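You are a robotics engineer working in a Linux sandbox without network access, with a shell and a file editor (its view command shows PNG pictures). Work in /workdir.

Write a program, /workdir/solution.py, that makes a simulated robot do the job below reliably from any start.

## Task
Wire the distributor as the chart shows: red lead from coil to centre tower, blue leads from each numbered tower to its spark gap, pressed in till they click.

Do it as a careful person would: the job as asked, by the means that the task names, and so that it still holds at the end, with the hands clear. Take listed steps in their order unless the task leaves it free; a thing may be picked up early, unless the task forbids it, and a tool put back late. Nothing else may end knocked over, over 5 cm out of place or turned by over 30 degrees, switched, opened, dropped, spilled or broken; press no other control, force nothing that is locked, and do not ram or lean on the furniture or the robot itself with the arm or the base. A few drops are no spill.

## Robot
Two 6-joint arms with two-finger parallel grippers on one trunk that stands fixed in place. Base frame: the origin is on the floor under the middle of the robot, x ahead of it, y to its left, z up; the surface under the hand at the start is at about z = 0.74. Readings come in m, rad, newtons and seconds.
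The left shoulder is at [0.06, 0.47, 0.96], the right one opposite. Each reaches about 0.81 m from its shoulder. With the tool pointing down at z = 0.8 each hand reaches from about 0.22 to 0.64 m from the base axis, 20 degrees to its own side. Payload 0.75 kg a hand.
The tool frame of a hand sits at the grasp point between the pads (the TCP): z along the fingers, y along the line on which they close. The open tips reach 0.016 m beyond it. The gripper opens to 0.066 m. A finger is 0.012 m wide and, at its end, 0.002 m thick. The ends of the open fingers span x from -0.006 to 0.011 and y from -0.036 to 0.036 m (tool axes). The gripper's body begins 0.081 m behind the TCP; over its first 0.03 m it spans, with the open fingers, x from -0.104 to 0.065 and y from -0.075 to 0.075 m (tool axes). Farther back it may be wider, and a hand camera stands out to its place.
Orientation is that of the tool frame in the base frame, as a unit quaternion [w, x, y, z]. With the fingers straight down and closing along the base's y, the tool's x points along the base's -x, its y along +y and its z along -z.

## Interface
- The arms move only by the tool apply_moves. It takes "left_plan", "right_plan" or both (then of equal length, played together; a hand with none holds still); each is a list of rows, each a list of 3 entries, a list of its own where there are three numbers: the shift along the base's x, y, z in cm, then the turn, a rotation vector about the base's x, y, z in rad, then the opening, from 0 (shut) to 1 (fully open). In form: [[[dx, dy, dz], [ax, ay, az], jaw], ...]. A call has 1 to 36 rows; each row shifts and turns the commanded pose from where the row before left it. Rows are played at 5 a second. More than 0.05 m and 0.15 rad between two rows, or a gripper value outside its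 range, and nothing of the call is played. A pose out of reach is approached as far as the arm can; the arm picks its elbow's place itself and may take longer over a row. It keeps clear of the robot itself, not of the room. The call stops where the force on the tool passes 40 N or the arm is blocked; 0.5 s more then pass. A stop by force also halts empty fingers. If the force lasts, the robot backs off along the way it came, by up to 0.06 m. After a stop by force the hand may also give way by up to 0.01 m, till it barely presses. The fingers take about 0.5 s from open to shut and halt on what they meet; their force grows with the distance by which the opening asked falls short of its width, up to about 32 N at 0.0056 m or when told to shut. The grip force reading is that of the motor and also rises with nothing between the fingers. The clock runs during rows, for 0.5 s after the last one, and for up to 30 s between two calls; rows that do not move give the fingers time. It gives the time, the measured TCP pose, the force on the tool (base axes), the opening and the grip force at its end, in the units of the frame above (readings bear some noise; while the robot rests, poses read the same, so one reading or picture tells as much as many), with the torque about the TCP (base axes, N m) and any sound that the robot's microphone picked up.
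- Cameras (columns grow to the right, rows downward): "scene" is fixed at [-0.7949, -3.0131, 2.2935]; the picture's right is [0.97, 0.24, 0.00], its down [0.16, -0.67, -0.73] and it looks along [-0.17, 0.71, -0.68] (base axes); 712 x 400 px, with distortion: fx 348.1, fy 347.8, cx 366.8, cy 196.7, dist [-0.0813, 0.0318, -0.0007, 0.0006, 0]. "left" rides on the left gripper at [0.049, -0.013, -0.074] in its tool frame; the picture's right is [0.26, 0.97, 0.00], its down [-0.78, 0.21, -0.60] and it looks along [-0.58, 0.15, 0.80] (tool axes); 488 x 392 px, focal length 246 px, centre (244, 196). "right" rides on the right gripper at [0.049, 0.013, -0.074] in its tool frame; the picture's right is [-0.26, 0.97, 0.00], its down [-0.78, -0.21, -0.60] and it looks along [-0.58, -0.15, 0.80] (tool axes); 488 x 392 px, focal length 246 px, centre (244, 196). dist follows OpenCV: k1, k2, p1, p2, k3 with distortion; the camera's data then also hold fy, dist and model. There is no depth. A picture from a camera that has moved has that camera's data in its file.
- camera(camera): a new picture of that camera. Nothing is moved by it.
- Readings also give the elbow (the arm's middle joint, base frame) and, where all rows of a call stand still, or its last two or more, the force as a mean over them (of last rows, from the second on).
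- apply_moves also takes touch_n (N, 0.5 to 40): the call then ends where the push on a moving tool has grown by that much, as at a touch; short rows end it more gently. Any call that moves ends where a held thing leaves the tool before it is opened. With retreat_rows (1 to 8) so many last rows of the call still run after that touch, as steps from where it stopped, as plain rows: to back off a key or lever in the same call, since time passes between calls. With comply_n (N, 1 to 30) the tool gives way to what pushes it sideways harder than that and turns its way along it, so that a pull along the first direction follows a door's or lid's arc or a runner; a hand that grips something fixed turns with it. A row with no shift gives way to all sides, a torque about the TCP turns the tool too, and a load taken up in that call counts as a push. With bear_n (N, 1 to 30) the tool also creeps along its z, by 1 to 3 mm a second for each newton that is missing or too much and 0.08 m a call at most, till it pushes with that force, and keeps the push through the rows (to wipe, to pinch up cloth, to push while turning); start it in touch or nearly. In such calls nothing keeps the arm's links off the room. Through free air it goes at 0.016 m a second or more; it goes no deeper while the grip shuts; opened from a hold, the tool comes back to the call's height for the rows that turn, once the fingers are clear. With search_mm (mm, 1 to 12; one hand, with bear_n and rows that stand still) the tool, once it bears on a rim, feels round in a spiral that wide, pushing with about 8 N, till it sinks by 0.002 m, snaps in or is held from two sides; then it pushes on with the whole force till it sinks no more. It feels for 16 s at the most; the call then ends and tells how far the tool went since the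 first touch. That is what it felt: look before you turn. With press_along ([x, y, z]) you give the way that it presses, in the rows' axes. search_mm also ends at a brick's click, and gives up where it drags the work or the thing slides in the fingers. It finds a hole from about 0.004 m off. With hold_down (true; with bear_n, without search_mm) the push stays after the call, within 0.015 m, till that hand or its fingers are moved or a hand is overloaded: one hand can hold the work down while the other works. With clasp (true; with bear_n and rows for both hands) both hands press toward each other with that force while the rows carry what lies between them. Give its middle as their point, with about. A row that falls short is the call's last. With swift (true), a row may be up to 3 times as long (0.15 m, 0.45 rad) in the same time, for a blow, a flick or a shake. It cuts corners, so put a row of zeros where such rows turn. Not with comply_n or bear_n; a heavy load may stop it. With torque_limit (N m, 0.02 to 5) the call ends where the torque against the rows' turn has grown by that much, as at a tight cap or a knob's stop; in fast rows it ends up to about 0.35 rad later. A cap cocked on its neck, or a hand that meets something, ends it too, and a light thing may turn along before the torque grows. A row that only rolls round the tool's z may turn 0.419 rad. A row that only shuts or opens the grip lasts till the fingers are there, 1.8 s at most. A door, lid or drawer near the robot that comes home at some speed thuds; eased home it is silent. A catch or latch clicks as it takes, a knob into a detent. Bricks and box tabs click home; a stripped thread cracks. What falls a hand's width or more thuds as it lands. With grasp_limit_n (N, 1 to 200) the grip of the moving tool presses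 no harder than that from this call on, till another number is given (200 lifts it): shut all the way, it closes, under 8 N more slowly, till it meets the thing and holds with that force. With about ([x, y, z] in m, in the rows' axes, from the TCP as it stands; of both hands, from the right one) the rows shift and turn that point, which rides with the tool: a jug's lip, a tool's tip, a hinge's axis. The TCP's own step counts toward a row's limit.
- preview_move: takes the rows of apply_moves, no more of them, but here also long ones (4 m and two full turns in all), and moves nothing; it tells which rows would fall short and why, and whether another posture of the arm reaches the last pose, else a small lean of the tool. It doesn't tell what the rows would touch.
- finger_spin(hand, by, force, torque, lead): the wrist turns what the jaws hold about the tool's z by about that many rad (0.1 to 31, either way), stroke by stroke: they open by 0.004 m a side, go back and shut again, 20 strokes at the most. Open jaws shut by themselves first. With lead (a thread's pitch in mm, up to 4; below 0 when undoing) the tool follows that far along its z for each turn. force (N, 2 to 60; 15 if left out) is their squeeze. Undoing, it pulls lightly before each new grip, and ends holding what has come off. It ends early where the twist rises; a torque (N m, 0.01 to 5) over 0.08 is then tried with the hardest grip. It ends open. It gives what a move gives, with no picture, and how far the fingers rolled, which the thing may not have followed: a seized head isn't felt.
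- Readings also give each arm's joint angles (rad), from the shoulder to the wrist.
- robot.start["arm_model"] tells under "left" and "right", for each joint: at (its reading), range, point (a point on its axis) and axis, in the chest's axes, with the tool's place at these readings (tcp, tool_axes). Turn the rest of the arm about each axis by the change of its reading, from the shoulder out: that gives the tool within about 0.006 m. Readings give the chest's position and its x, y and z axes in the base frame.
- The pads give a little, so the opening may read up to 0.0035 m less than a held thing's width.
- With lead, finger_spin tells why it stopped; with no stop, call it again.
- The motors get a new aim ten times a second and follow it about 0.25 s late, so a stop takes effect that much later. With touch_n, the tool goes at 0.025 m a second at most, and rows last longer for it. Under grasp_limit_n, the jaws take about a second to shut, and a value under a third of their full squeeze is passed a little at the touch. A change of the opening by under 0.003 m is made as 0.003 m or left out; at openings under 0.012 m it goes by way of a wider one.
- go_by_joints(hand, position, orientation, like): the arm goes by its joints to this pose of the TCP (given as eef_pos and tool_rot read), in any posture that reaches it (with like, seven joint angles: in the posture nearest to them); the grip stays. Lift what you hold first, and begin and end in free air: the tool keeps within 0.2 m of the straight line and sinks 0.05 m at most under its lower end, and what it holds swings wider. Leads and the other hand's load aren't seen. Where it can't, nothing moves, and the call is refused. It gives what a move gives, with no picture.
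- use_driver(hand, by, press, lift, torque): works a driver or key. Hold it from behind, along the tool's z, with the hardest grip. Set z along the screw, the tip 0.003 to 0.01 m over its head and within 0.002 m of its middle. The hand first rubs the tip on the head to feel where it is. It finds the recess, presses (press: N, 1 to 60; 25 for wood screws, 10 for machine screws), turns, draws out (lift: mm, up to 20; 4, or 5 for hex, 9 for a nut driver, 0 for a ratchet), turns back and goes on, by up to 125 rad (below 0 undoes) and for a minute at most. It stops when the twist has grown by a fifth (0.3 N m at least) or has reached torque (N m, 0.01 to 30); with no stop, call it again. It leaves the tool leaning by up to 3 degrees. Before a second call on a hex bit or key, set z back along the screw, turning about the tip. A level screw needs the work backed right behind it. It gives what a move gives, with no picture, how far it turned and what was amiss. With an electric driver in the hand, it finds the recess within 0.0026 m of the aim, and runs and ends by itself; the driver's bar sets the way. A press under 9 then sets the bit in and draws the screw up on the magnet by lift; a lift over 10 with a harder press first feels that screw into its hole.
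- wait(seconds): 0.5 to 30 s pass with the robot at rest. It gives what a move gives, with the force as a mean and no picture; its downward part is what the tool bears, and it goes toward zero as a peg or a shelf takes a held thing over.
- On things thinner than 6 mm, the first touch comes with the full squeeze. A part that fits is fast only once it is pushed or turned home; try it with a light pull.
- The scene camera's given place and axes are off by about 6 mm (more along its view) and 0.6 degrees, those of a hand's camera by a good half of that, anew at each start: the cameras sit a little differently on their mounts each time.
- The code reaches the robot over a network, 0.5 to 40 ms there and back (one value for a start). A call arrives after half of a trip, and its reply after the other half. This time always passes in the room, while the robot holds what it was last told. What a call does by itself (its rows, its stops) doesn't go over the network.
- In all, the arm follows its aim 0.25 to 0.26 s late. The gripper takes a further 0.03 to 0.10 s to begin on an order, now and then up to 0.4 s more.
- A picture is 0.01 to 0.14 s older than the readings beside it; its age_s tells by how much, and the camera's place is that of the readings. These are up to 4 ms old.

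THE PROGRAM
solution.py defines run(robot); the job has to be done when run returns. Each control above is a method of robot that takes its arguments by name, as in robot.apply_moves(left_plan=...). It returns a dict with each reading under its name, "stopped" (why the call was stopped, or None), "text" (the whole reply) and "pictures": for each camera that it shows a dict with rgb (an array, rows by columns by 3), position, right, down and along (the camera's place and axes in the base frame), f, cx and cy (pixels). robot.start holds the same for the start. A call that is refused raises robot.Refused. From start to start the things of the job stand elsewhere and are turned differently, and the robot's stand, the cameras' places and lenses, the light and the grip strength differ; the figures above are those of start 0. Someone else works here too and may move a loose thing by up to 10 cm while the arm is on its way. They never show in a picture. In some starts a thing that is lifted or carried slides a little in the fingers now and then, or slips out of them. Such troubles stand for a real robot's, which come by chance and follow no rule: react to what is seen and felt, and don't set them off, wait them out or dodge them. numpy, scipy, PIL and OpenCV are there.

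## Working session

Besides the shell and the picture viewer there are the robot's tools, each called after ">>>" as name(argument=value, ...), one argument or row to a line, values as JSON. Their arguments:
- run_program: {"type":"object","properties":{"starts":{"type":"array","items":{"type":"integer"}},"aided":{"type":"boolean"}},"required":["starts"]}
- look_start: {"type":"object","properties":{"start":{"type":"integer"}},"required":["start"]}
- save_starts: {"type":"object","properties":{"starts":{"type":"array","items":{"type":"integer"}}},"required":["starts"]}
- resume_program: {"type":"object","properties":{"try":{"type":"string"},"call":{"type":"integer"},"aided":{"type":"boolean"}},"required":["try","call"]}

Start 0 reads:
time: 0.0
left_eef_pos: [0.3408, 0.0917, 1.0389]
left_tool_rot: [-0.004, 0.003, 1.0, 0.007]
left_contact_force: [-0.7, 0.7, 1.0]
left_wrist_torque: [0.04, 0.02, 0.02]
left_width: 0.066
left_grip_force: 0.0
left_joint angles: [0.932, 0.417, 0.0, 1.059, 0.0, 1.682, 0.927]
left_elbow: [0.1651, 0.3287, 1.2099]
right_eef_pos: [0.3683, -0.1958, 1.0173]
right_tool_rot: [-0.006, -0.003, 1.0, -0.005]
right_contact_force: [0.4, 0.4, 0.3]
right_wrist_torque: [0.01, 0.03, -0.03]
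right_width: 0.066
right_grip_force: 0.1
right_joint angles: [0.726, 0.197, 0.0, 1.459, 0.0, 1.503, 0.721]
right_elbow: [0.1471, -0.3921, 1.2431]
chest position: [-0.0, 0.0001, 0.96]
chest axes: [[1.0, 0.0, 0.0], [0.0, 1.0, 0.0], [0.0, 0.0, 1.0]]
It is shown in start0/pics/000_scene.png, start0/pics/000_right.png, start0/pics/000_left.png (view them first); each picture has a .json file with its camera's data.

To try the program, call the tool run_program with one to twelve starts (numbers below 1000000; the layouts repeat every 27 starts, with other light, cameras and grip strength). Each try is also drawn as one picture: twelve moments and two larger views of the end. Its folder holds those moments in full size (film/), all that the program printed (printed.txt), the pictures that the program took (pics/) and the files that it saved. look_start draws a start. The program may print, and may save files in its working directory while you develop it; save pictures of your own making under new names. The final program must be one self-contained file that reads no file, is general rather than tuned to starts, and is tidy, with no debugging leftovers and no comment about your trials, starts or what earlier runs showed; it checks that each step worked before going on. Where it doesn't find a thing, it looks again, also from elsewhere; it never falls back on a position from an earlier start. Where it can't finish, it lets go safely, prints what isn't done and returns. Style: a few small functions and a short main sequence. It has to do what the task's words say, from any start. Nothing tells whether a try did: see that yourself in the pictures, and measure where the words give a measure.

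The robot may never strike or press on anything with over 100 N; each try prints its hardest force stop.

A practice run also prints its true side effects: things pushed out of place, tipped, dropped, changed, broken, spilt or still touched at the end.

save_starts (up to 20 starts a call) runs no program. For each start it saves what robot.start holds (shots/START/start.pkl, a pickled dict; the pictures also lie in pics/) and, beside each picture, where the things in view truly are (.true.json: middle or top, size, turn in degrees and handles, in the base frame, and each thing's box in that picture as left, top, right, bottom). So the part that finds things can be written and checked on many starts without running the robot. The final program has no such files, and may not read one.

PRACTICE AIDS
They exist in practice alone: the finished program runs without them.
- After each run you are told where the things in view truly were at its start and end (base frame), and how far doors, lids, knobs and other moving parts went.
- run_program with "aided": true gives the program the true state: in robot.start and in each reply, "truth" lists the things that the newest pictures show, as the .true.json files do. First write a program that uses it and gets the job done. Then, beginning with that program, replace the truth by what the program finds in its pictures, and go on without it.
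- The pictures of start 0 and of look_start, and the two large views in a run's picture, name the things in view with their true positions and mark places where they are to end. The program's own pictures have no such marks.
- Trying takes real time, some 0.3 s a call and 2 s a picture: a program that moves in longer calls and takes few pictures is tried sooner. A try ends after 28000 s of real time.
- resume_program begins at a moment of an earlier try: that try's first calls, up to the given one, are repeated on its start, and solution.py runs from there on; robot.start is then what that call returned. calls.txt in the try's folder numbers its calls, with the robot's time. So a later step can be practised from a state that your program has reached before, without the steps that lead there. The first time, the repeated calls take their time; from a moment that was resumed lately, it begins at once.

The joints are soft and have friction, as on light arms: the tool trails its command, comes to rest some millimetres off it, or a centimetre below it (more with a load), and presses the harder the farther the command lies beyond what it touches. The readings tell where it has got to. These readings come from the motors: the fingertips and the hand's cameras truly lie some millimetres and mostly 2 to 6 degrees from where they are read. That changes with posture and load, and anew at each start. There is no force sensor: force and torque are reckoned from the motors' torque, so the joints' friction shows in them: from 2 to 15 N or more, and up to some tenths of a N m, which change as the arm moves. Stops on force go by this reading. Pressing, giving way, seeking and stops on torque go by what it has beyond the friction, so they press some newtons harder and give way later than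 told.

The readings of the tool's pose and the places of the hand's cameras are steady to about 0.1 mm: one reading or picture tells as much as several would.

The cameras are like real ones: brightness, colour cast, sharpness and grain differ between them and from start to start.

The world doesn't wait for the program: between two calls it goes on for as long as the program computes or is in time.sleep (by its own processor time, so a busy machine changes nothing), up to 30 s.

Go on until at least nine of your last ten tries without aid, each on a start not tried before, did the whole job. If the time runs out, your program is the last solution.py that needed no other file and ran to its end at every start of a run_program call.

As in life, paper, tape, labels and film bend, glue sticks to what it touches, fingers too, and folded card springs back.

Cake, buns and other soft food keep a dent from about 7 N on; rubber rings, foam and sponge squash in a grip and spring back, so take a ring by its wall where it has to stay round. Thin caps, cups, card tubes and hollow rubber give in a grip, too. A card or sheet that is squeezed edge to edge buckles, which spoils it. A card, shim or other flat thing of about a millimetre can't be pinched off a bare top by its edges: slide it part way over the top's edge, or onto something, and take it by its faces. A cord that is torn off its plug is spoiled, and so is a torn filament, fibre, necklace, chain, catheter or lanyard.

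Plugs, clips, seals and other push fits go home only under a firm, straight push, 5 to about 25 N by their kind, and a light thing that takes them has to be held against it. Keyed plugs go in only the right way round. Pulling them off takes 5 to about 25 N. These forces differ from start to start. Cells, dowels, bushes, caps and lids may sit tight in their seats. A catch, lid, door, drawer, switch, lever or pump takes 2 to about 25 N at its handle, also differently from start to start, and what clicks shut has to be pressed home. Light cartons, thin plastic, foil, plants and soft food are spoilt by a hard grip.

```bash
cd /workdir; ls -laR . | head -50; cat start0/pics/*.json; nproc; free -g; python3 -c "import cv2,scipy,numpy,sys;print(cv2.__version__,scipy.__version__,numpy.__version__,sys.version)"
```

```text
.:
total 16
drwxr-xr-x  4 agent agent 4096 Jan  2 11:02 .
drwxr-xr-x 22 root  root  4096 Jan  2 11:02 ..
drwxr-xr-x  2 agent agent 4096 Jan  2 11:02 pics
drwxr-xr-x  3 agent agent 4096 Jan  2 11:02 start0

./pics:
total 8
drwxr-xr-x 2 agent agent 4096 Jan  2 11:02 .
drwxr-xr-x 4 agent agent 4096 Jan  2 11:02 ..

./start0:
total 12
drwxr-xr-x 3 agent agent 4096 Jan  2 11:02 .
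drwxr-xr-x 4 agent agent 4096 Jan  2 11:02 ..
drwxr-xr-x 2 agent agent 4096 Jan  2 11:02 pics

./start0/pics:
total 1052
drwxr-xr-x 2 agent agent   4096 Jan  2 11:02 .
drwxr-xr-x 3 agent agent   4096 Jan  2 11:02 ..
-rw-r--r-- 1 agent agent    198 Jan  1  1970 000_left.json
-rw-r--r-- 1 agent agent 300169 Jan  1  1970 000_left.png
-rw-r--r-- 1 agent agent    201 Jan  1  1970 000_right.json
-rw-r--r-- 1 agent agent 326813 Jan  1  1970 000_right.png
-rw-r--r-- 1 agent agent    278 Jan  1  1970 000_scene.json
-rw-r--r-- 1 agent agent 425202 Jan  1  1970 000_scene.png
{"position": [0.2928, 0.0777, 1.1134], "right": [-0.2492, 0.9684, 0.0155], "down": [0.7832, 0.1921, 0.5913], "along": [0.5697, 0.1595, -0.8062], "f": 246.3, "cx": 244.0, "cy": 196.0, "age_s": 0.021}{"position": [0.3211, -0.1835, 1.0925], "right": [0.2518, 0.9676, -0.0141], "down": [0.7846, -0.1955, 0.5883], "along": [0.5666, -0.1593, -0.8085], "f": 246.3, "cx": 244.0, "cy": 196.0, "age_s": 0.027}{"position": [-0.7949, -3.0131, 2.2935], "right": [0.9711, 0.2385, 0.0], "down": [0.1634, -0.6652, -0.7286], "along": [-0.1738, 0.7076, -0.6849], "f": 348.1, "cx": 366.8, "cy": 196.7, "fy": 347.8, "dist": [-0.0813, 0.0318, -0.0007, 0.0006, 0], "model": "radial", "age_s": 0.036}2
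               total        used        free      shared  buff/cache   available
Mem:               3           0           3           0           0           3
Swap:              0           0           0
4.12.0 1.16.1 2.3.5 3.13.15 (main, Aug  5 2026, 12:25:43) [GCC 15.3.0]
```

View /workdir/start0/pics/000_scene.png

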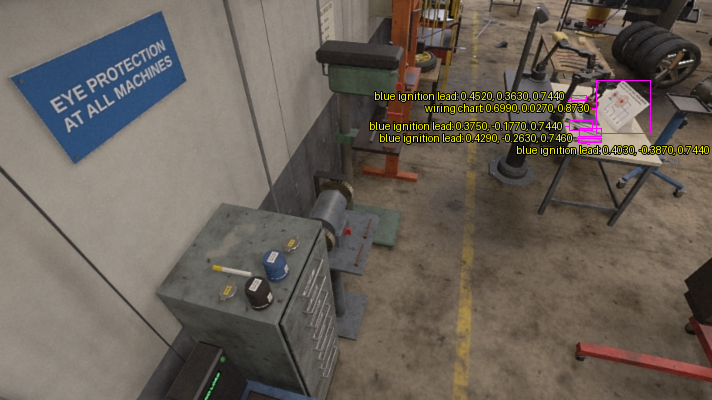

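View /workdir/start0/pics/000_right.png

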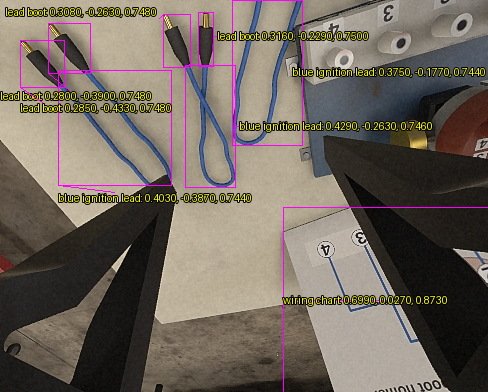

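View /workdir/start0/pics/000_left.png

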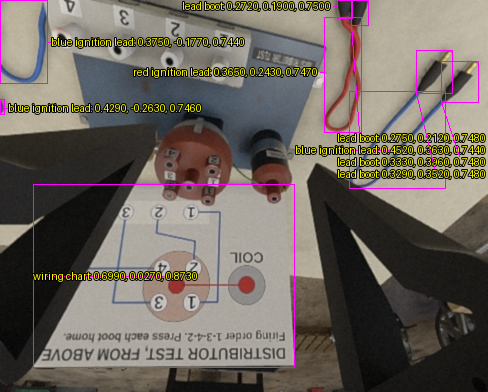

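>>> save_starts(
  starts=[0,1,2,3,4,5,6,7,8,9,10,11,12,13,14,15,16,17,18,19],
)

```text
shots/0: start.pkl, pics/000_scene.true.json, pics/000_right.true.json, pics/000_left.true.json
shots/1: start.pkl, pics/000_scene.true.json, pics/000_right.true.json, pics/000_left.true.json
shots/2: start.pkl, pics/000_scene.true.json, pics/000_right.true.json, pics/000_left.true.json
shots/3: start.pkl, pics/000_scene.true.json, pics/000_right.true.json, pics/000_left.true.json
shots/4: start.pkl, pics/000_scene.true.json, pics/000_right.true.json, pics/000_left.true.json
shots/5: start.pkl, pics/000_scene.true.json, pics/000_right.true.json, pics/000_left.true.json
shots/6: start.pkl, pics/000_scene.true.json, pics/000_right.true.json, pics/000_left.true.json
shots/7: start.pkl, pics/000_scene.true.json, pics/000_right.true.json, pics/000_left.true.json
shots/8: start.pkl, pics/000_scene.true.json, pics/000_right.true.json, pics/000_left.true.json
shots/9: start.pkl, pics/000_scene.true.json, pics/000_right.true.json, pics/000_left.true.json
shots/10: start.pkl, pics/000_scene.true.json, pics/000_right.true.json, pics/000_left.true.json
shots/11: start.pkl, pics/000_scene.true.json, pics/000_right.true.json, pics/000_left.true.json
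shots/12: start.pkl, pics/000_scene.true.json, pics/000_right.true.json, pics/000_left.true.json
shots/13: start.pkl, pics/000_scene.true.json, pics/000_right.true.json, pics/000_left.true.json
shots/14: start.pkl, pics/000_scene.true.json, pics/000_right.true.json, pics/000_left.true.json
shots/15: start.pkl, pics/000_scene.true.json, pics/000_right.true.json, pics/000_left.true.json
shots/16: start.pkl, pics/000_scene.true.json, pics/000_right.true.json, pics/000_left.true.json
shots/17: start.pkl, pics/000_scene.true.json, pics/000_right.true.json, pics/000_left.true.json
shots/18: start.pkl, pics/000_scene.true.json, pics/000_right.true.json, pics/000_left.true.json
shots/19: start.pkl, pics/000_scene.true.json, pics/000_right.true.json, pics/000_left.true.json
```

```bash
cd /workdir; ls -R shots | head -40; cat shots/0/pics/*left*.true.json
```

```text
shots:
0
1
10
11
12
13
14
15
16
17
18
19
2
3
4
5
6
7
8
9

shots/0:
pics
start.pkl

shots/0/pics:
000_left.json
000_left.png
000_left.true.json
000_right.json
000_right.png
000_right.true.json
000_scene.json
000_scene.png
000_scene.true.json

shots/1:
pics
start.pkl
{"time_s": 0.0, "things": [{"name": "red ignition lead", "centre": [0.365, 0.243, 0.747], "corners": [[0.425, 0.277, 0.745], [0.299, 0.219, 0.748], [0.295, 0.2, 0.751], [0.435, 0.246, 0.743]], "top_z": 0.754, "box": [324, 17, 361, 132]}, {"name": "lead boot", "centre": [0.275, 0.212, 0.748], "size": [0.016, 0.016, 0.054], "yaw": -73.0, "tilt": 91, "foot_top_z": [0.74, 0.757], "box": [351, 0, 368, 25]}, {"name": "lead boot", "centre": [0.272, 0.19, 0.75], "size": [0.016, 0.016, 0.054], "yaw": -67.0, "tilt": 86, "foot_top_z": [0.738, 0.761], "box": [337, 0, 352, 18]}, {"name": "blue ignition lead", "centre": [0.452, 0.363, 0.744], "corners": [[0.358, 0.394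, 0.748], [0.354, 0.35, 0.748], [0.535, 0.34, 0.743], [0.532, 0.376, 0.743]], "top_z": 0.748, "box": [349, 91, 445, 188]}, {"name": "lead boot", "centre": [0.333, 0.396, 0.748], "size": [0.016, 0.016, 0.054], "yaw": -95.0, "tilt": 90, "foot_top_z": [0.74, 0.756], "box": [441, 61, 478, 102]}, {"name": "lead boot", "centre": [0.329, 0.352, 0.748], "size": [0.016, 0.016, 0.054], "yaw": -95.0, "tilt": 90, "foot_top_z": [0.74, 0.756], "box": [416, 50, 452, 93]}, {"name": "blue ignition lead", "centre": [0.375, -0.177, 0.744], "corners": [[0.298, -0.111, 0.748], [0.28, -0.151, 0.748], [0.444, -0.229, 0.743], [0.456, -0.202, 0.743]], "top_z": 0.748, "box": [0, 0, 47, 83]}, {"name": "blue ignition lead", "centre": [0.429, -0.263, 0.746], "corners": [[0.339, -0.238, 0.746], [0.332, -0.261, 0.748], [0.504, -0.291, 0.743], [0.513, -0.257, 0.744]], "top_z": 0.752, "box": [0, 99, 4, 114]}, {"name": "lead boot", "centre": [0.316, -0.229, 0.75], "size": [0.016, 0.016, 0.054], "yaw": 67.0, "tilt": 98, "foot_top_z": [0.738, 0.762]}, {"name": "lead boot", "centre": [0.308, -0.263, 0.748], "size": [0.016, 0.016, 0.054], "yaw": 94.0, "tilt": 90, "foot_top_z": [0.74, 0.756]}, {"name": "blue ignition lead", "centre": [0.403, -0.387, 0.744], "corners": [[0.477, -0.353, 0.743], [0.305, -0.385, 0.748], [0.31, -0.427, 0.748], [0.487, -0.387, 0.743]], "top_z": 0.748}, {"name": "lead boot", "centre": [0.28, -0.39, 0.748], "size": [0.016, 0.016, 0.054], "yaw": -79.0, "tilt": 90, "foot_top_z": [0.74, 0.756]}, {"name": "lead boot", "centre": [0.285, -0.433, 0.748], "size": [0.016, 0.016, 0.054], "yaw": -78.0, "tilt": 90, "foot_top_z": [0.74, 0.756]}, {"name": "wiring chart", "centre": [0.699, 0.027, 0.873], "size": [0.42, 0.193, 0.265], "yaw": -79.0, "tilt": 0, "foot_top_z": [0.74, 1.005], "box": [33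, 184, 294, 367]}]}
```

```bash
cd /workdir; cat > mont.py <<'E'
import sys,cv2,numpy as np
def mont(files,out,cols=4,scale=1.0):
    ims=[cv2.imread(f) if isinstance(f,str) else f for f in files]
    ims=[cv2.resize(i,None,fx=scale,fy=scale,interpolation=cv2.INTER_CUBIC if scale>1 else cv2.INTER_AREA) for i in ims]
    h=max(i.shape[0] for i in ims);w=max(i.shape[1] for i in ims)
    rows=(len(ims)+cols-1)//cols
    M=np.zeros((rows*h,cols*w,3),np.uint8)
    for k,i in enumerate(ims):
        M[k//cols*h:k//cols*h+i.shape[0],k%cols*w:k%cols*w+i.shape[1]]=i
    cv2.imwrite(out,M)
if __name__=="__main__":
    mont(sys.argv[4:],sys.argv[1],int(sys.argv[2]),float(sys.argv[3]))
E
python3 - <<'E'
import pickle,cv2,numpy as np
from mont import mont
s=pickle.load(open('shots/0/start.pkl','rb'))
for k,v in s.items():
    if k!='pictures': print(k,v)
for a in (0,6):
    L=[]
    for i in range(a,a+6):
        for c in ('left','right'):
            L.append(cv2.rotate(cv2.imread(f'shots/{i}/pics/000_{c}.png'),cv2.ROTATE_180))
    mont(L,f'pics/m{a}.png',4)
E
```

```text
stopped None
text time: 0.0
left_eef_pos: [0.3408, 0.0917, 1.0389]
left_tool_rot: [-0.004, 0.003, 1.0, 0.007]
left_contact_force: [-0.7, 0.7, 1.0]
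left_wrist_torque: [0.04, 0.02, 0.02]
left_width: 0.066
left_grip_force: 0.0
left_joint angles: [0.932, 0.417, 0.0, 1.059, 0.0, 1.682, 0.927]
left_elbow: [0.1651, 0.3287, 1.2099]
right_eef_pos: [0.3683, -0.1958, 1.0173]
right_tool_rot: [-0.006, -0.003, 1.0, -0.005]
right_contact_force: [0.4, 0.4, 0.3]
right_wrist_torque: [0.01, 0.03, -0.03]
right_width: 0.066
right_grip_force: 0.1
right_joint angles: [0.726, 0.197, 0.0, 1.459, 0.0, 1.503, 0.721]
right_elbow: [0.1471, -0.3921, 1.2431]
chest position: [-0.0, 0.0001, 0.96]
chest axes: [[1.0, 0.0, 0.0], [0.0, 1.0, 0.0], [0.0, 0.0, 1.0]]
time 0.0
left_eef_pos [0.3408, 0.0917, 1.0389]
left_tool_rot [-0.004, 0.003, 1.0, 0.007]
left_contact_force [-0.7, 0.7, 1.0]
left_wrist_torque [0.04, 0.02, 0.02]
left_width 0.066
left_grip_force 0.0
left_joint angles [0.932, 0.417, 0.0, 1.059, 0.0, 1.682, 0.927]
left_elbow [0.1651, 0.3287, 1.2099]
right_eef_pos [0.3683, -0.1958, 1.0173]
right_tool_rot [-0.006, -0.003, 1.0, -0.005]
right_contact_force [0.4, 0.4, 0.3]
right_wrist_torque [0.01, 0.03, -0.03]
right_width 0.066
right_grip_force 0.1
right_joint angles [0.726, 0.197, 0.0, 1.459, 0.0, 1.503, 0.721]
right_elbow [0.1471, -0.3921, 1.2431]
chest position [-0.0, 0.0001, 0.96]
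chest axes [[1.0, 0.0, 0.0], [0.0, 1.0, 0.0], [0.0, 0.0, 1.0]]
arm_model {'left': {'at': [0.9327, 0.41661, 0.0, 1.05907, -0.00035, 1.6825, 0.92607], 'range': [[-3.05433, 3.05433], [-1.81514, 1.22173], [0.0, 0.0], [0.03491, 3.10669], [-3.05433, 3.05433], [-1.8326, 2.19911], [-3.05433, 3.05433]], 'point': [[0.06, 0.47, -0.0481], [0.06, 0.47, 0.0], [0.06, 0.47, 0.0], [0.1647, 0.3288, 0.2502], [0.2833, 0.1688, 0.2692], [0.3426, 0.0889, 0.2787], [0.3416, 0.0903, 0.174]], 'axis': [[0.0, 0.0, -1.0], [0.8032, 0.5957, 0.0], [0.0, 0.0, 0.0], [0.8032, 0.5957, 0.0], [-0.593, 0.7996, -0.095], [0.8032, 0.5957, 0.0004], [0.0096, -0.0135, 0.9999]], 'slides': [False, False, False, False, False, False, False], 'tcp': [0.3408, 0.0916, 0.079], 'tool_axes': [[-0.9999, 0.0058, 0.0088], [0.0059, 0.9999, 0.0134], [-0.0088, 0.0135, -0.9999]]}, 'right': {'at': [0.72693, 0.1967, 0.0, 1.45962, 0.00035, 1.50238, 0.72117], 'range': [[-3.05433, 3.05433], [-1.81514, 1.22173], [0.0, 0.0], [0.03491, 3.10669], [-3.05433, 3.05433], [-1.8326, 2.19911], [-3.05433, 3.05433]], 'point': [[0.06, -0.47, -0.048], [0.06, -0.47, 0.0], [0.06, -0.47, 0.0], [0.1475, -0.3922, 0.2826], [0.2964, -0.2598, 0.2655], [0.3708, -0.1936, 0.257], [0.3695, -0.1948, 0.1522]], 'axis': [[0.0, 0.0, 1.0], [-0.6645, 0.7473, 0.0], [0.0, 0.0, 0.0], [-0.6645, 0.7473, 0.0], [0.7445, 0.6621, -0.0854], [-0.6645, 0.7473, 0.0003], [-0.0129, -0.0111, -0.9999]], 'slides': [False, False, False, False, False, False, False], 'tcp': [0.3683, -0.1958, 0.0572], 'tool_axes': [[-0.9999, -0.0048, 0.0122], [-0.005, 0.9999, -0.011], [-0.0121, -0.0111, -0.9999]]}}
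```

View /workdir/pics/m0.png

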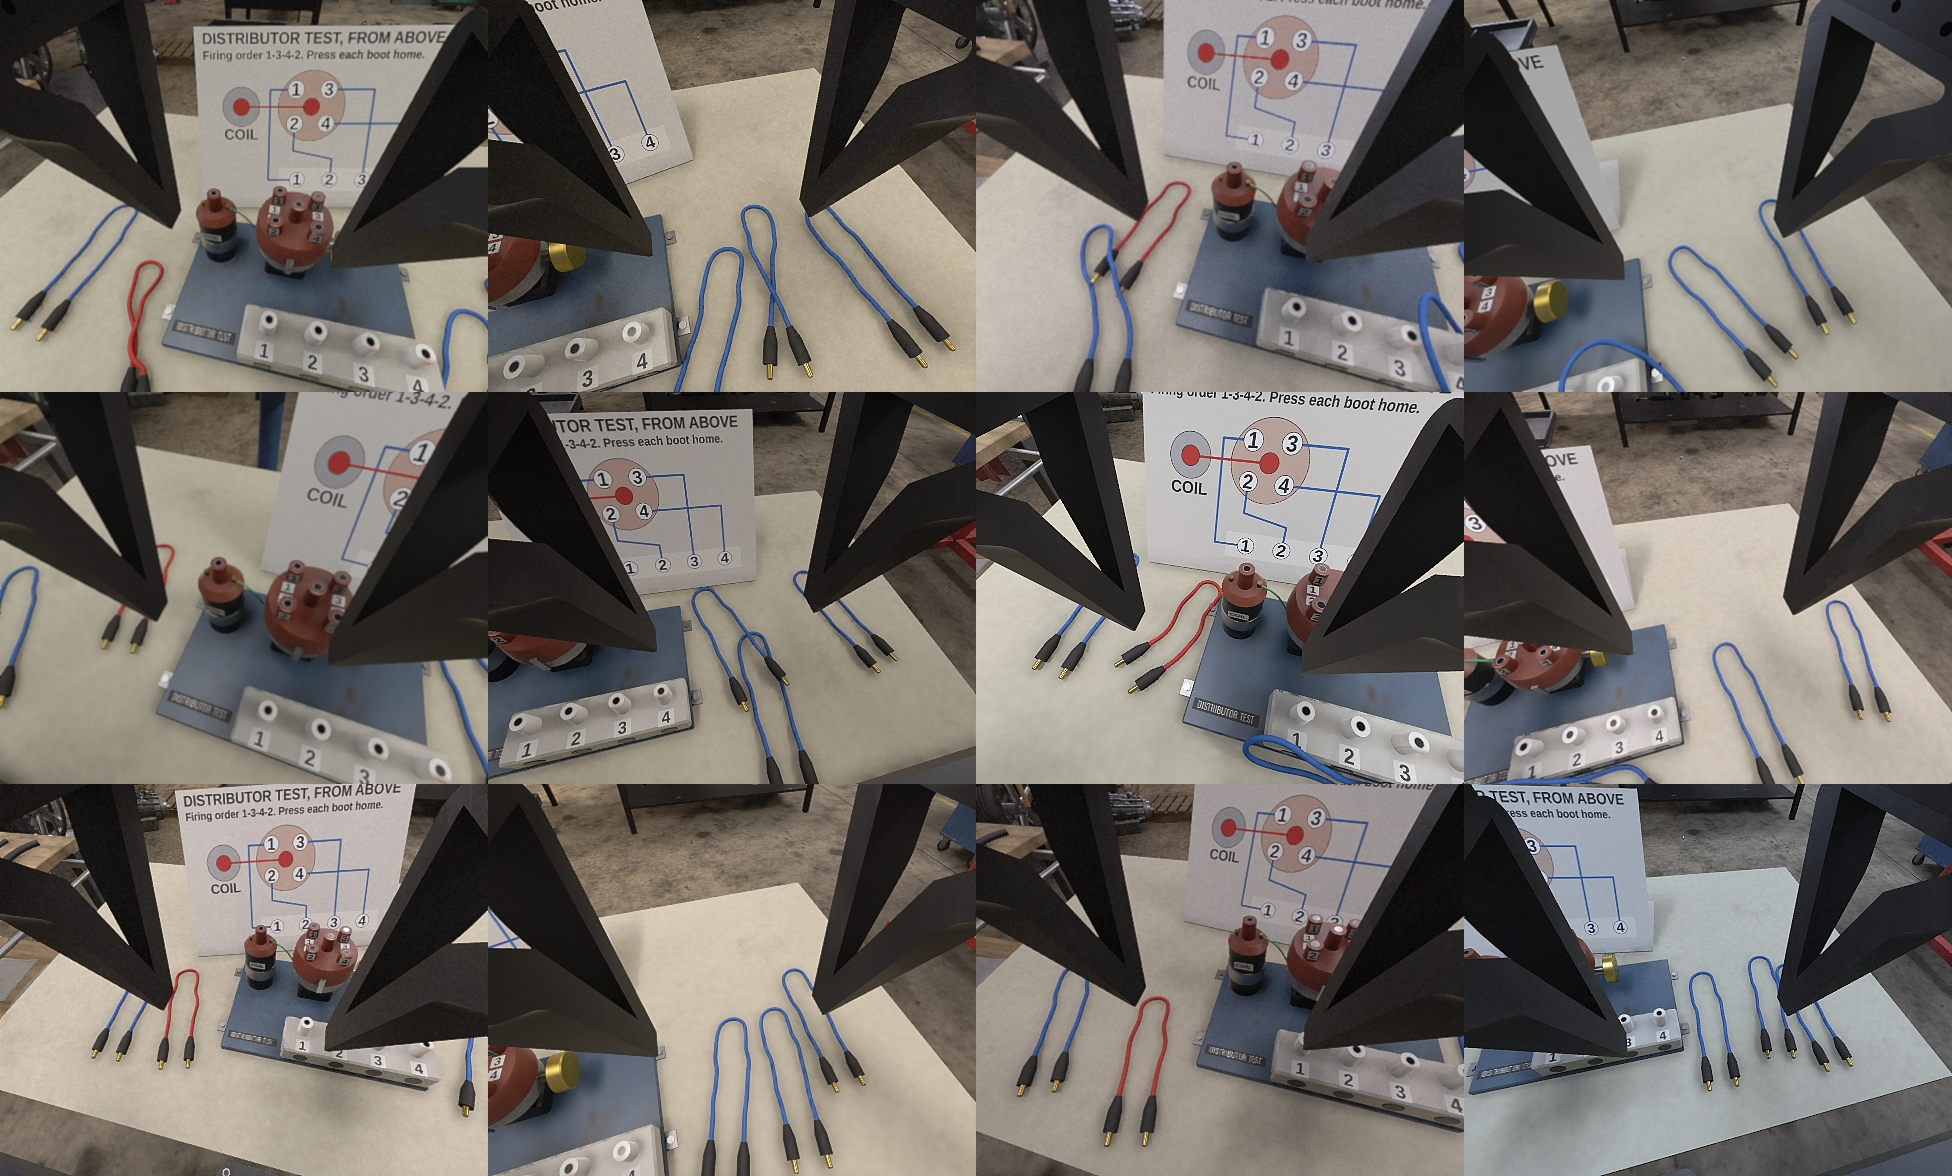

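>>> save_starts(
  starts=[20,21,22,23,24,25,26,27,28,29,30,31],
)

```text
shots/20: start.pkl, pics/000_scene.true.json, pics/000_right.true.json, pics/000_left.true.json
shots/21: start.pkl, pics/000_scene.true.json, pics/000_right.true.json, pics/000_left.true.json
shots/22: start.pkl, pics/000_scene.true.json, pics/000_right.true.json, pics/000_left.true.json
shots/23: start.pkl, pics/000_scene.true.json, pics/000_right.true.json, pics/000_left.true.json
shots/24: start.pkl, pics/000_scene.true.json, pics/000_right.true.json, pics/000_left.true.json
shots/25: start.pkl, pics/000_scene.true.json, pics/000_right.true.json, pics/000_left.true.json
shots/26: start.pkl, pics/000_scene.true.json, pics/000_right.true.json, pics/000_left.true.json
shots/27: start.pkl, pics/000_scene.true.json, pics/000_right.true.json, pics/000_left.true.json
shots/28: start.pkl, pics/000_scene.true.json, pics/000_right.true.json, pics/000_left.true.json
shots/29: start.pkl, pics/000_scene.true.json, pics/000_right.true.json, pics/000_left.true.json
shots/30: start.pkl, pics/000_scene.true.json, pics/000_right.true.json, pics/000_left.true.json
shots/31: start.pkl, pics/000_scene.true.json, pics/000_right.true.json, pics/000_left.true.json
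```

```bash
cd /workdir; python3 - <<'E'
import pickle,cv2,numpy as np,json
from mont import mont
for a in (6,17):
    L=[]
    for i in range(a,a+(11 if a==6 else 10)):
        for c in ('left','right'):
            im=cv2.rotate(cv2.imread(f'shots/{i}/pics/000_{c}.png'),cv2.ROTATE_180)
            cv2.putText(im,str(i),(5,385),0,1,(0,255,255),2)
            L.append(im)
    mont(L,f'pics/m{a}.png',6,0.68)
names=set()
for i in range(32):
    T={}
    for c in ('left','right','scene'):
        for t in json.load(open(f'shots/{i}/pics/000_{c}.true.json'))['things']:
            T[(t['name'],tuple(t['centre']))]=t
            names.add(t['name'])
    print(i,' '.join(f"({k[1][0]:.2f},{k[1][1]:.2f},{k[1][2]:.3f}|{t['yaw']:.0f})" for k,t in sorted(T.items(),key=lambda kv:-kv[0][1][1]) if k[0]=='lead boot'), [(k[1],t['yaw']) for k,t in T.items() if 'chart' in k[0]])
print(names)
E
```

```text
0 (0.33,0.40,0.748|-95) (0.33,0.35,0.748|-95) (0.28,0.21,0.748|-73) (0.27,0.19,0.750|-67) (0.32,-0.23,0.750|67) (0.31,-0.26,0.748|94) (0.28,-0.39,0.748|-79) (0.28,-0.43,0.748|-78) [((0.699, 0.027, 0.873), -79.0)]
1 (0.38,0.27,0.748|-101) (0.37,0.23,0.748|-101) (0.25,0.22,0.748|-76) (0.26,0.18,0.748|-75) (0.34,-0.32,0.748|-61) (0.36,-0.36,0.748|-61) (0.38,-0.42,0.748|-87) (0.39,-0.47,0.748|-87) [((0.706, 0.064, 0.873), -90.0)]
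2 (0.23,0.49,0.748|-58) (0.25,0.45,0.748|-58) (0.36,0.36,0.748|-80) (0.36,0.32,0.748|-80) (0.31,-0.15,0.748|-77) (0.20,-0.17,0.748|-89) (0.20,-0.21,0.748|-91) (0.33,-0.21,0.755|-67) (0.32,-0.37,0.748|-74) (0.33,-0.41,0.748|-74) [((0.629, -0.031, 0.873), -92.0)]
3 (0.36,0.32,0.748|-92) (0.36,0.27,0.748|-92) (0.39,0.19,0.748|-128) (0.37,0.16,0.748|-128) (0.28,-0.18,0.749|-56) (0.26,-0.33,0.748|-83) (0.27,-0.37,0.748|-83) (0.32,-0.52,0.748|-108) (0.30,-0.56,0.748|-108) [((0.675, 0.045, 0.873), -86.0)]
4 (0.34,0.30,0.748|-84) (0.35,0.26,0.748|-84) (0.35,0.19,0.748|-75) (0.36,0.14,0.748|-75) (0.38,-0.28,0.748|-110) (0.37,-0.32,0.748|-110) (0.37,-0.38,0.748|-100) (0.36,-0.43,0.748|-100) (0.44,-0.48,0.748|-93) (0.43,-0.52,0.748|-93) []
5 (0.31,0.42,0.748|-69) (0.33,0.38,0.748|-69) (0.29,0.27,0.748|-76) (0.30,0.23,0.748|-76) (0.33,-0.15,0.748|-94) (0.33,-0.20,0.748|-94) (0.36,-0.27,0.748|-102) (0.35,-0.31,0.748|-102) (0.32,-0.35,0.748|-91) (0.32,-0.40,0.748|-91) []
6 (0.35,0.49,0.748|-61) (0.37,0.45,0.748|-61) (0.23,0.33,0.748|-71) (0.24,0.29,0.748|-71) (0.27,-0.12,0.749|-112) (0.25,-0.16,0.749|-113) (0.25,-0.20,0.750|-90) (0.26,-0.27,0.749|-77) (0.33,-0.38,0.748|-98) (0.33,-0.42,0.748|-98) [((0.675, -0.009, 0.873), -89.0)]
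7 (0.38,0.43,0.748|-86) (0.39,0.39,0.748|-86) (0.26,0.26,0.748|-108) (0.28,0.20,0.748|-99) (0.29,-0.12,0.748|-96) (0.28,-0.16,0.748|-96) (0.27,-0.21,0.748|-102) (0.26,-0.25,0.748|-102) (0.30,-0.36,0.748|-119) (0.28,-0.40,0.748|-119) []
8 (0.31,0.52,0.748|-111) (0.30,0.48,0.748|-111) (0.36,0.35,0.748|-116) (0.34,0.31,0.748|-114) (0.35,-0.01,0.750|61) (0.34,-0.04,0.748|86) (0.37,-0.16,0.748|-77) (0.38,-0.20,0.748|-77) (0.42,-0.27,0.748|-57) (0.44,-0.31,0.748|-57) [((0.76, 0.007, 0.873), -96.0)]
9 (0.37,0.52,0.748|-127) (0.35,0.48,0.748|-127) (0.20,0.28,0.748|-82) (0.23,-0.04,0.750|-77) (0.24,-0.18,0.748|-71) (0.25,-0.22,0.748|-71) (0.31,-0.32,0.748|-108) (0.29,-0.36,0.748|-108) []
10 (0.40,0.46,0.748|-99) (0.39,0.42,0.749|-95) (0.31,0.39,0.748|-128) (0.29,0.35,0.748|-127) (0.29,-0.05,0.748|-84) (0.30,-0.09,0.748|-84) (0.39,-0.20,0.748|-91) (0.39,-0.25,0.748|-91) (0.38,-0.30,0.748|-89) (0.38,-0.34,0.748|-89) [((0.674, 0.231, 0.874), -98.0)]
11 (0.27,0.43,0.748|-87) (0.27,0.38,0.748|-87) (0.28,0.27,0.748|-80) (0.29,0.23,0.748|-79) (0.29,-0.10,0.748|-67) (0.31,-0.15,0.748|-67) (0.28,-0.23,0.748|-112) (0.27,-0.27,0.748|-112) (0.37,-0.37,0.748|-105) (0.36,-0.41,0.748|-105) [((0.682, -0.029, 0.873), -82.0)]
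12 (0.37,0.39,0.748|-96) (0.36,0.35,0.748|-96) (0.44,0.28,0.748|-119) (0.41,0.24,0.748|-119) (0.32,-0.09,0.748|-92) (0.32,-0.13,0.748|-92) (0.31,-0.23,0.748|-103) (0.30,-0.27,0.748|-103) (0.37,-0.34,0.748|-116) (0.35,-0.38,0.748|-116) []
13 (0.29,0.39,0.748|-91) (0.29,0.34,0.748|-91) (0.28,-0.17,0.748|-62) (0.30,-0.21,0.748|-62) (0.28,-0.27,0.748|-67) (0.20,-0.27,0.748|-82) (0.29,-0.31,0.748|-67) (0.21,-0.32,0.748|-83) [((0.637, 0.113, 0.873), -73.0)]
14 (0.28,0.39,0.748|-58) (0.22,0.23,0.748|-57) (0.24,0.19,0.748|-57) (0.33,-0.18,0.748|-57) (0.35,-0.21,0.748|-57) (0.29,-0.27,0.748|-73) (0.34,-0.37,0.752|-50) [((0.656, 0.142, 0.873), -79.0)]
15 (0.31,0.46,0.748|-95) (0.31,0.42,0.748|-95) (0.28,0.27,0.748|-109) (0.27,0.23,0.748|-109) (0.30,-0.14,0.748|-59) (0.32,-0.18,0.748|-59) (0.40,-0.21,0.748|-84) (0.40,-0.25,0.748|-84) (0.27,-0.27,0.748|-115) (0.25,-0.31,0.748|-115) [((0.689, 0.138, 0.873), -89.0)]
16 (0.37,0.47,0.748|-67) (0.39,0.43,0.748|-67) (0.24,0.34,0.748|-78) (0.25,0.29,0.748|-79) (0.28,-0.06,0.748|-61) (0.30,-0.11,0.749|-55) (0.36,-0.23,0.748|-96) (0.36,-0.27,0.748|-96) (0.33,-0.35,0.748|-90) (0.33,-0.40,0.748|-90) [((0.701, 0.06, 0.873), -109.0)]
17 (0.36,0.31,0.748|-81) (0.37,0.27,0.748|-81) (0.24,0.22,0.748|-89) (0.24,0.17,0.748|-89) (0.28,-0.21,0.748|-73) (0.30,-0.25,0.748|-73) (0.26,-0.31,0.748|-94) (0.26,-0.35,0.748|-94) (0.28,-0.42,0.748|-111) (0.26,-0.47,0.748|-111) [((0.704, 0.07, 0.873), -87.0)]
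18 (0.22,0.31,0.748|-100) (0.21,0.27,0.748|-100) (0.22,0.19,0.748|-87) (0.22,0.14,0.748|-87) (0.26,-0.52,0.748|-95) (0.26,-0.56,0.748|-95) [((0.647, -0.023, 0.873), -71.0)]
19 (0.40,0.34,0.749|-126) (0.38,0.30,0.749|-125) (0.29,0.13,0.748|-109) (0.28,0.09,0.748|-107) (0.43,-0.29,0.748|-111) (0.43,-0.29,0.765|-128) (0.36,-0.38,0.748|-85) (0.37,-0.43,0.748|-81) (0.38,-0.50,0.748|-65) (0.40,-0.54,0.748|-65) [((0.664, 0.006, 0.874), -86.0)]
20 (0.39,0.41,0.748|-95) (0.39,0.37,0.748|-95) (0.25,0.18,0.748|-101) (0.24,0.14,0.748|-100) (0.33,-0.28,0.748|-83) (0.34,-0.33,0.748|-83) (0.30,-0.42,0.748|-60) (0.32,-0.46,0.748|-60) [((0.729, 0.023, 0.873), -82.0)]
21 (0.42,0.35,0.748|-109) (0.41,0.31,0.748|-109) (0.29,0.18,0.748|-64) (0.31,0.14,0.748|-64) (0.45,-0.30,0.748|-111) (0.32,-0.31,0.748|-108) (0.43,-0.34,0.748|-111) (0.31,-0.35,0.749|-108) (0.42,-0.52,0.748|-90) (0.42,-0.56,0.748|-90) []
22 (0.45,0.39,0.748|-99) (0.44,0.34,0.748|-99) (0.43,0.29,0.748|-84) (0.44,0.24,0.748|-84) (0.30,-0.12,0.749|-72) (0.31,-0.17,0.750|-77) (0.32,-0.21,0.748|-81) (0.33,-0.25,0.748|-81) (0.47,-0.37,0.748|-120) (0.45,-0.41,0.748|-120) []
23 (0.26,0.35,0.748|-121) (0.24,0.31,0.748|-121) (0.29,0.17,0.748|-121) (0.27,0.13,0.748|-123) (0.26,-0.20,0.748|-118) (0.24,-0.23,0.748|-119) (0.27,-0.35,0.749|50) (0.27,-0.37,0.750|78) (0.33,-0.48,0.749|-59) (0.34,-0.51,0.749|-59) [((0.703, -0.076, 0.873), -93.0)]
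24 (0.23,0.24,0.748|-91) (0.23,0.20,0.748|-91) (0.20,0.13,0.748|-74) (0.21,0.09,0.749|-74) (0.24,-0.25,0.748|-92) (0.24,-0.30,0.748|-92) (0.27,-0.36,0.748|-108) (0.26,-0.40,0.748|-108) (0.27,-0.46,0.748|-97) (0.27,-0.51,0.748|-97) [((0.678, -0.135, 0.873), -100.0)]
25 (0.38,0.33,0.748|-71) (0.40,0.28,0.748|-71) (0.27,0.09,0.748|-115) (0.33,0.03,0.748|-87) (0.34,-0.22,0.748|-68) (0.35,-0.25,0.749|-65) (0.34,-0.35,0.748|-98) (0.33,-0.39,0.748|-98) (0.37,-0.47,0.748|-111) (0.35,-0.51,0.748|-111) []
26 (0.23,0.47,0.748|-99) (0.23,0.43,0.748|-99) (0.27,0.34,0.748|-73) (0.28,0.29,0.748|-73) (0.20,-0.13,0.748|-78) (0.21,-0.17,0.748|-77) (0.28,-0.23,0.748|-119) (0.26,-0.27,0.748|-121) (0.29,-0.34,0.749|-95) (0.29,-0.37,0.748|-97) [((0.632, -0.028, 0.873), -102.0)]
27 (0.33,0.40,0.748|-95) (0.33,0.35,0.748|-95) (0.28,0.21,0.748|-73) (0.27,0.19,0.750|-67) (0.28,-0.10,0.748|-115) (0.32,-0.23,0.750|67) (0.31,-0.26,0.748|94) (0.28,-0.39,0.748|-79) (0.28,-0.43,0.748|-78) []
28 (0.38,0.27,0.748|-101) (0.37,0.23,0.748|-101) (0.25,0.22,0.748|-76) (0.26,0.18,0.748|-75) (0.26,-0.21,0.749|-55) (0.28,-0.25,0.750|-59) (0.34,-0.32,0.748|-61) (0.36,-0.36,0.748|-61) (0.38,-0.42,0.748|-87) (0.39,-0.47,0.748|-87) [((0.706, 0.064, 0.873), -90.0)]
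29 (0.23,0.49,0.748|-58) (0.25,0.45,0.748|-58) (0.36,0.36,0.748|-80) (0.36,0.32,0.748|-80) (0.31,-0.15,0.748|-77) (0.20,-0.17,0.748|-89) (0.20,-0.21,0.748|-91) (0.33,-0.21,0.755|-67) (0.32,-0.37,0.748|-74) (0.33,-0.41,0.748|-74) [((0.629, -0.031, 0.873), -92.0)]
30 (0.36,0.32,0.748|-92) (0.36,0.27,0.748|-92) (0.39,0.19,0.748|-128) (0.37,0.16,0.748|-128) (0.26,-0.14,0.749|-60) (0.28,-0.18,0.749|-56) (0.26,-0.33,0.748|-83) (0.27,-0.37,0.748|-83) (0.32,-0.52,0.748|-108) (0.30,-0.56,0.748|-108) [((0.675, 0.045, 0.873), -86.0)]
31 (0.34,0.30,0.748|-84) (0.35,0.26,0.748|-84) (0.35,0.19,0.748|-75) (0.36,0.14,0.748|-75) (0.38,-0.28,0.748|-110) (0.37,-0.32,0.748|-110) (0.37,-0.38,0.748|-100) (0.36,-0.43,0.748|-100) (0.44,-0.48,0.748|-93) (0.43,-0.52,0.748|-93) [((0.721, 0.026, 0.873), -74.0)]
{'blue ignition lead', 'wiring chart', 'lead boot', 'red ignition lead'}
```

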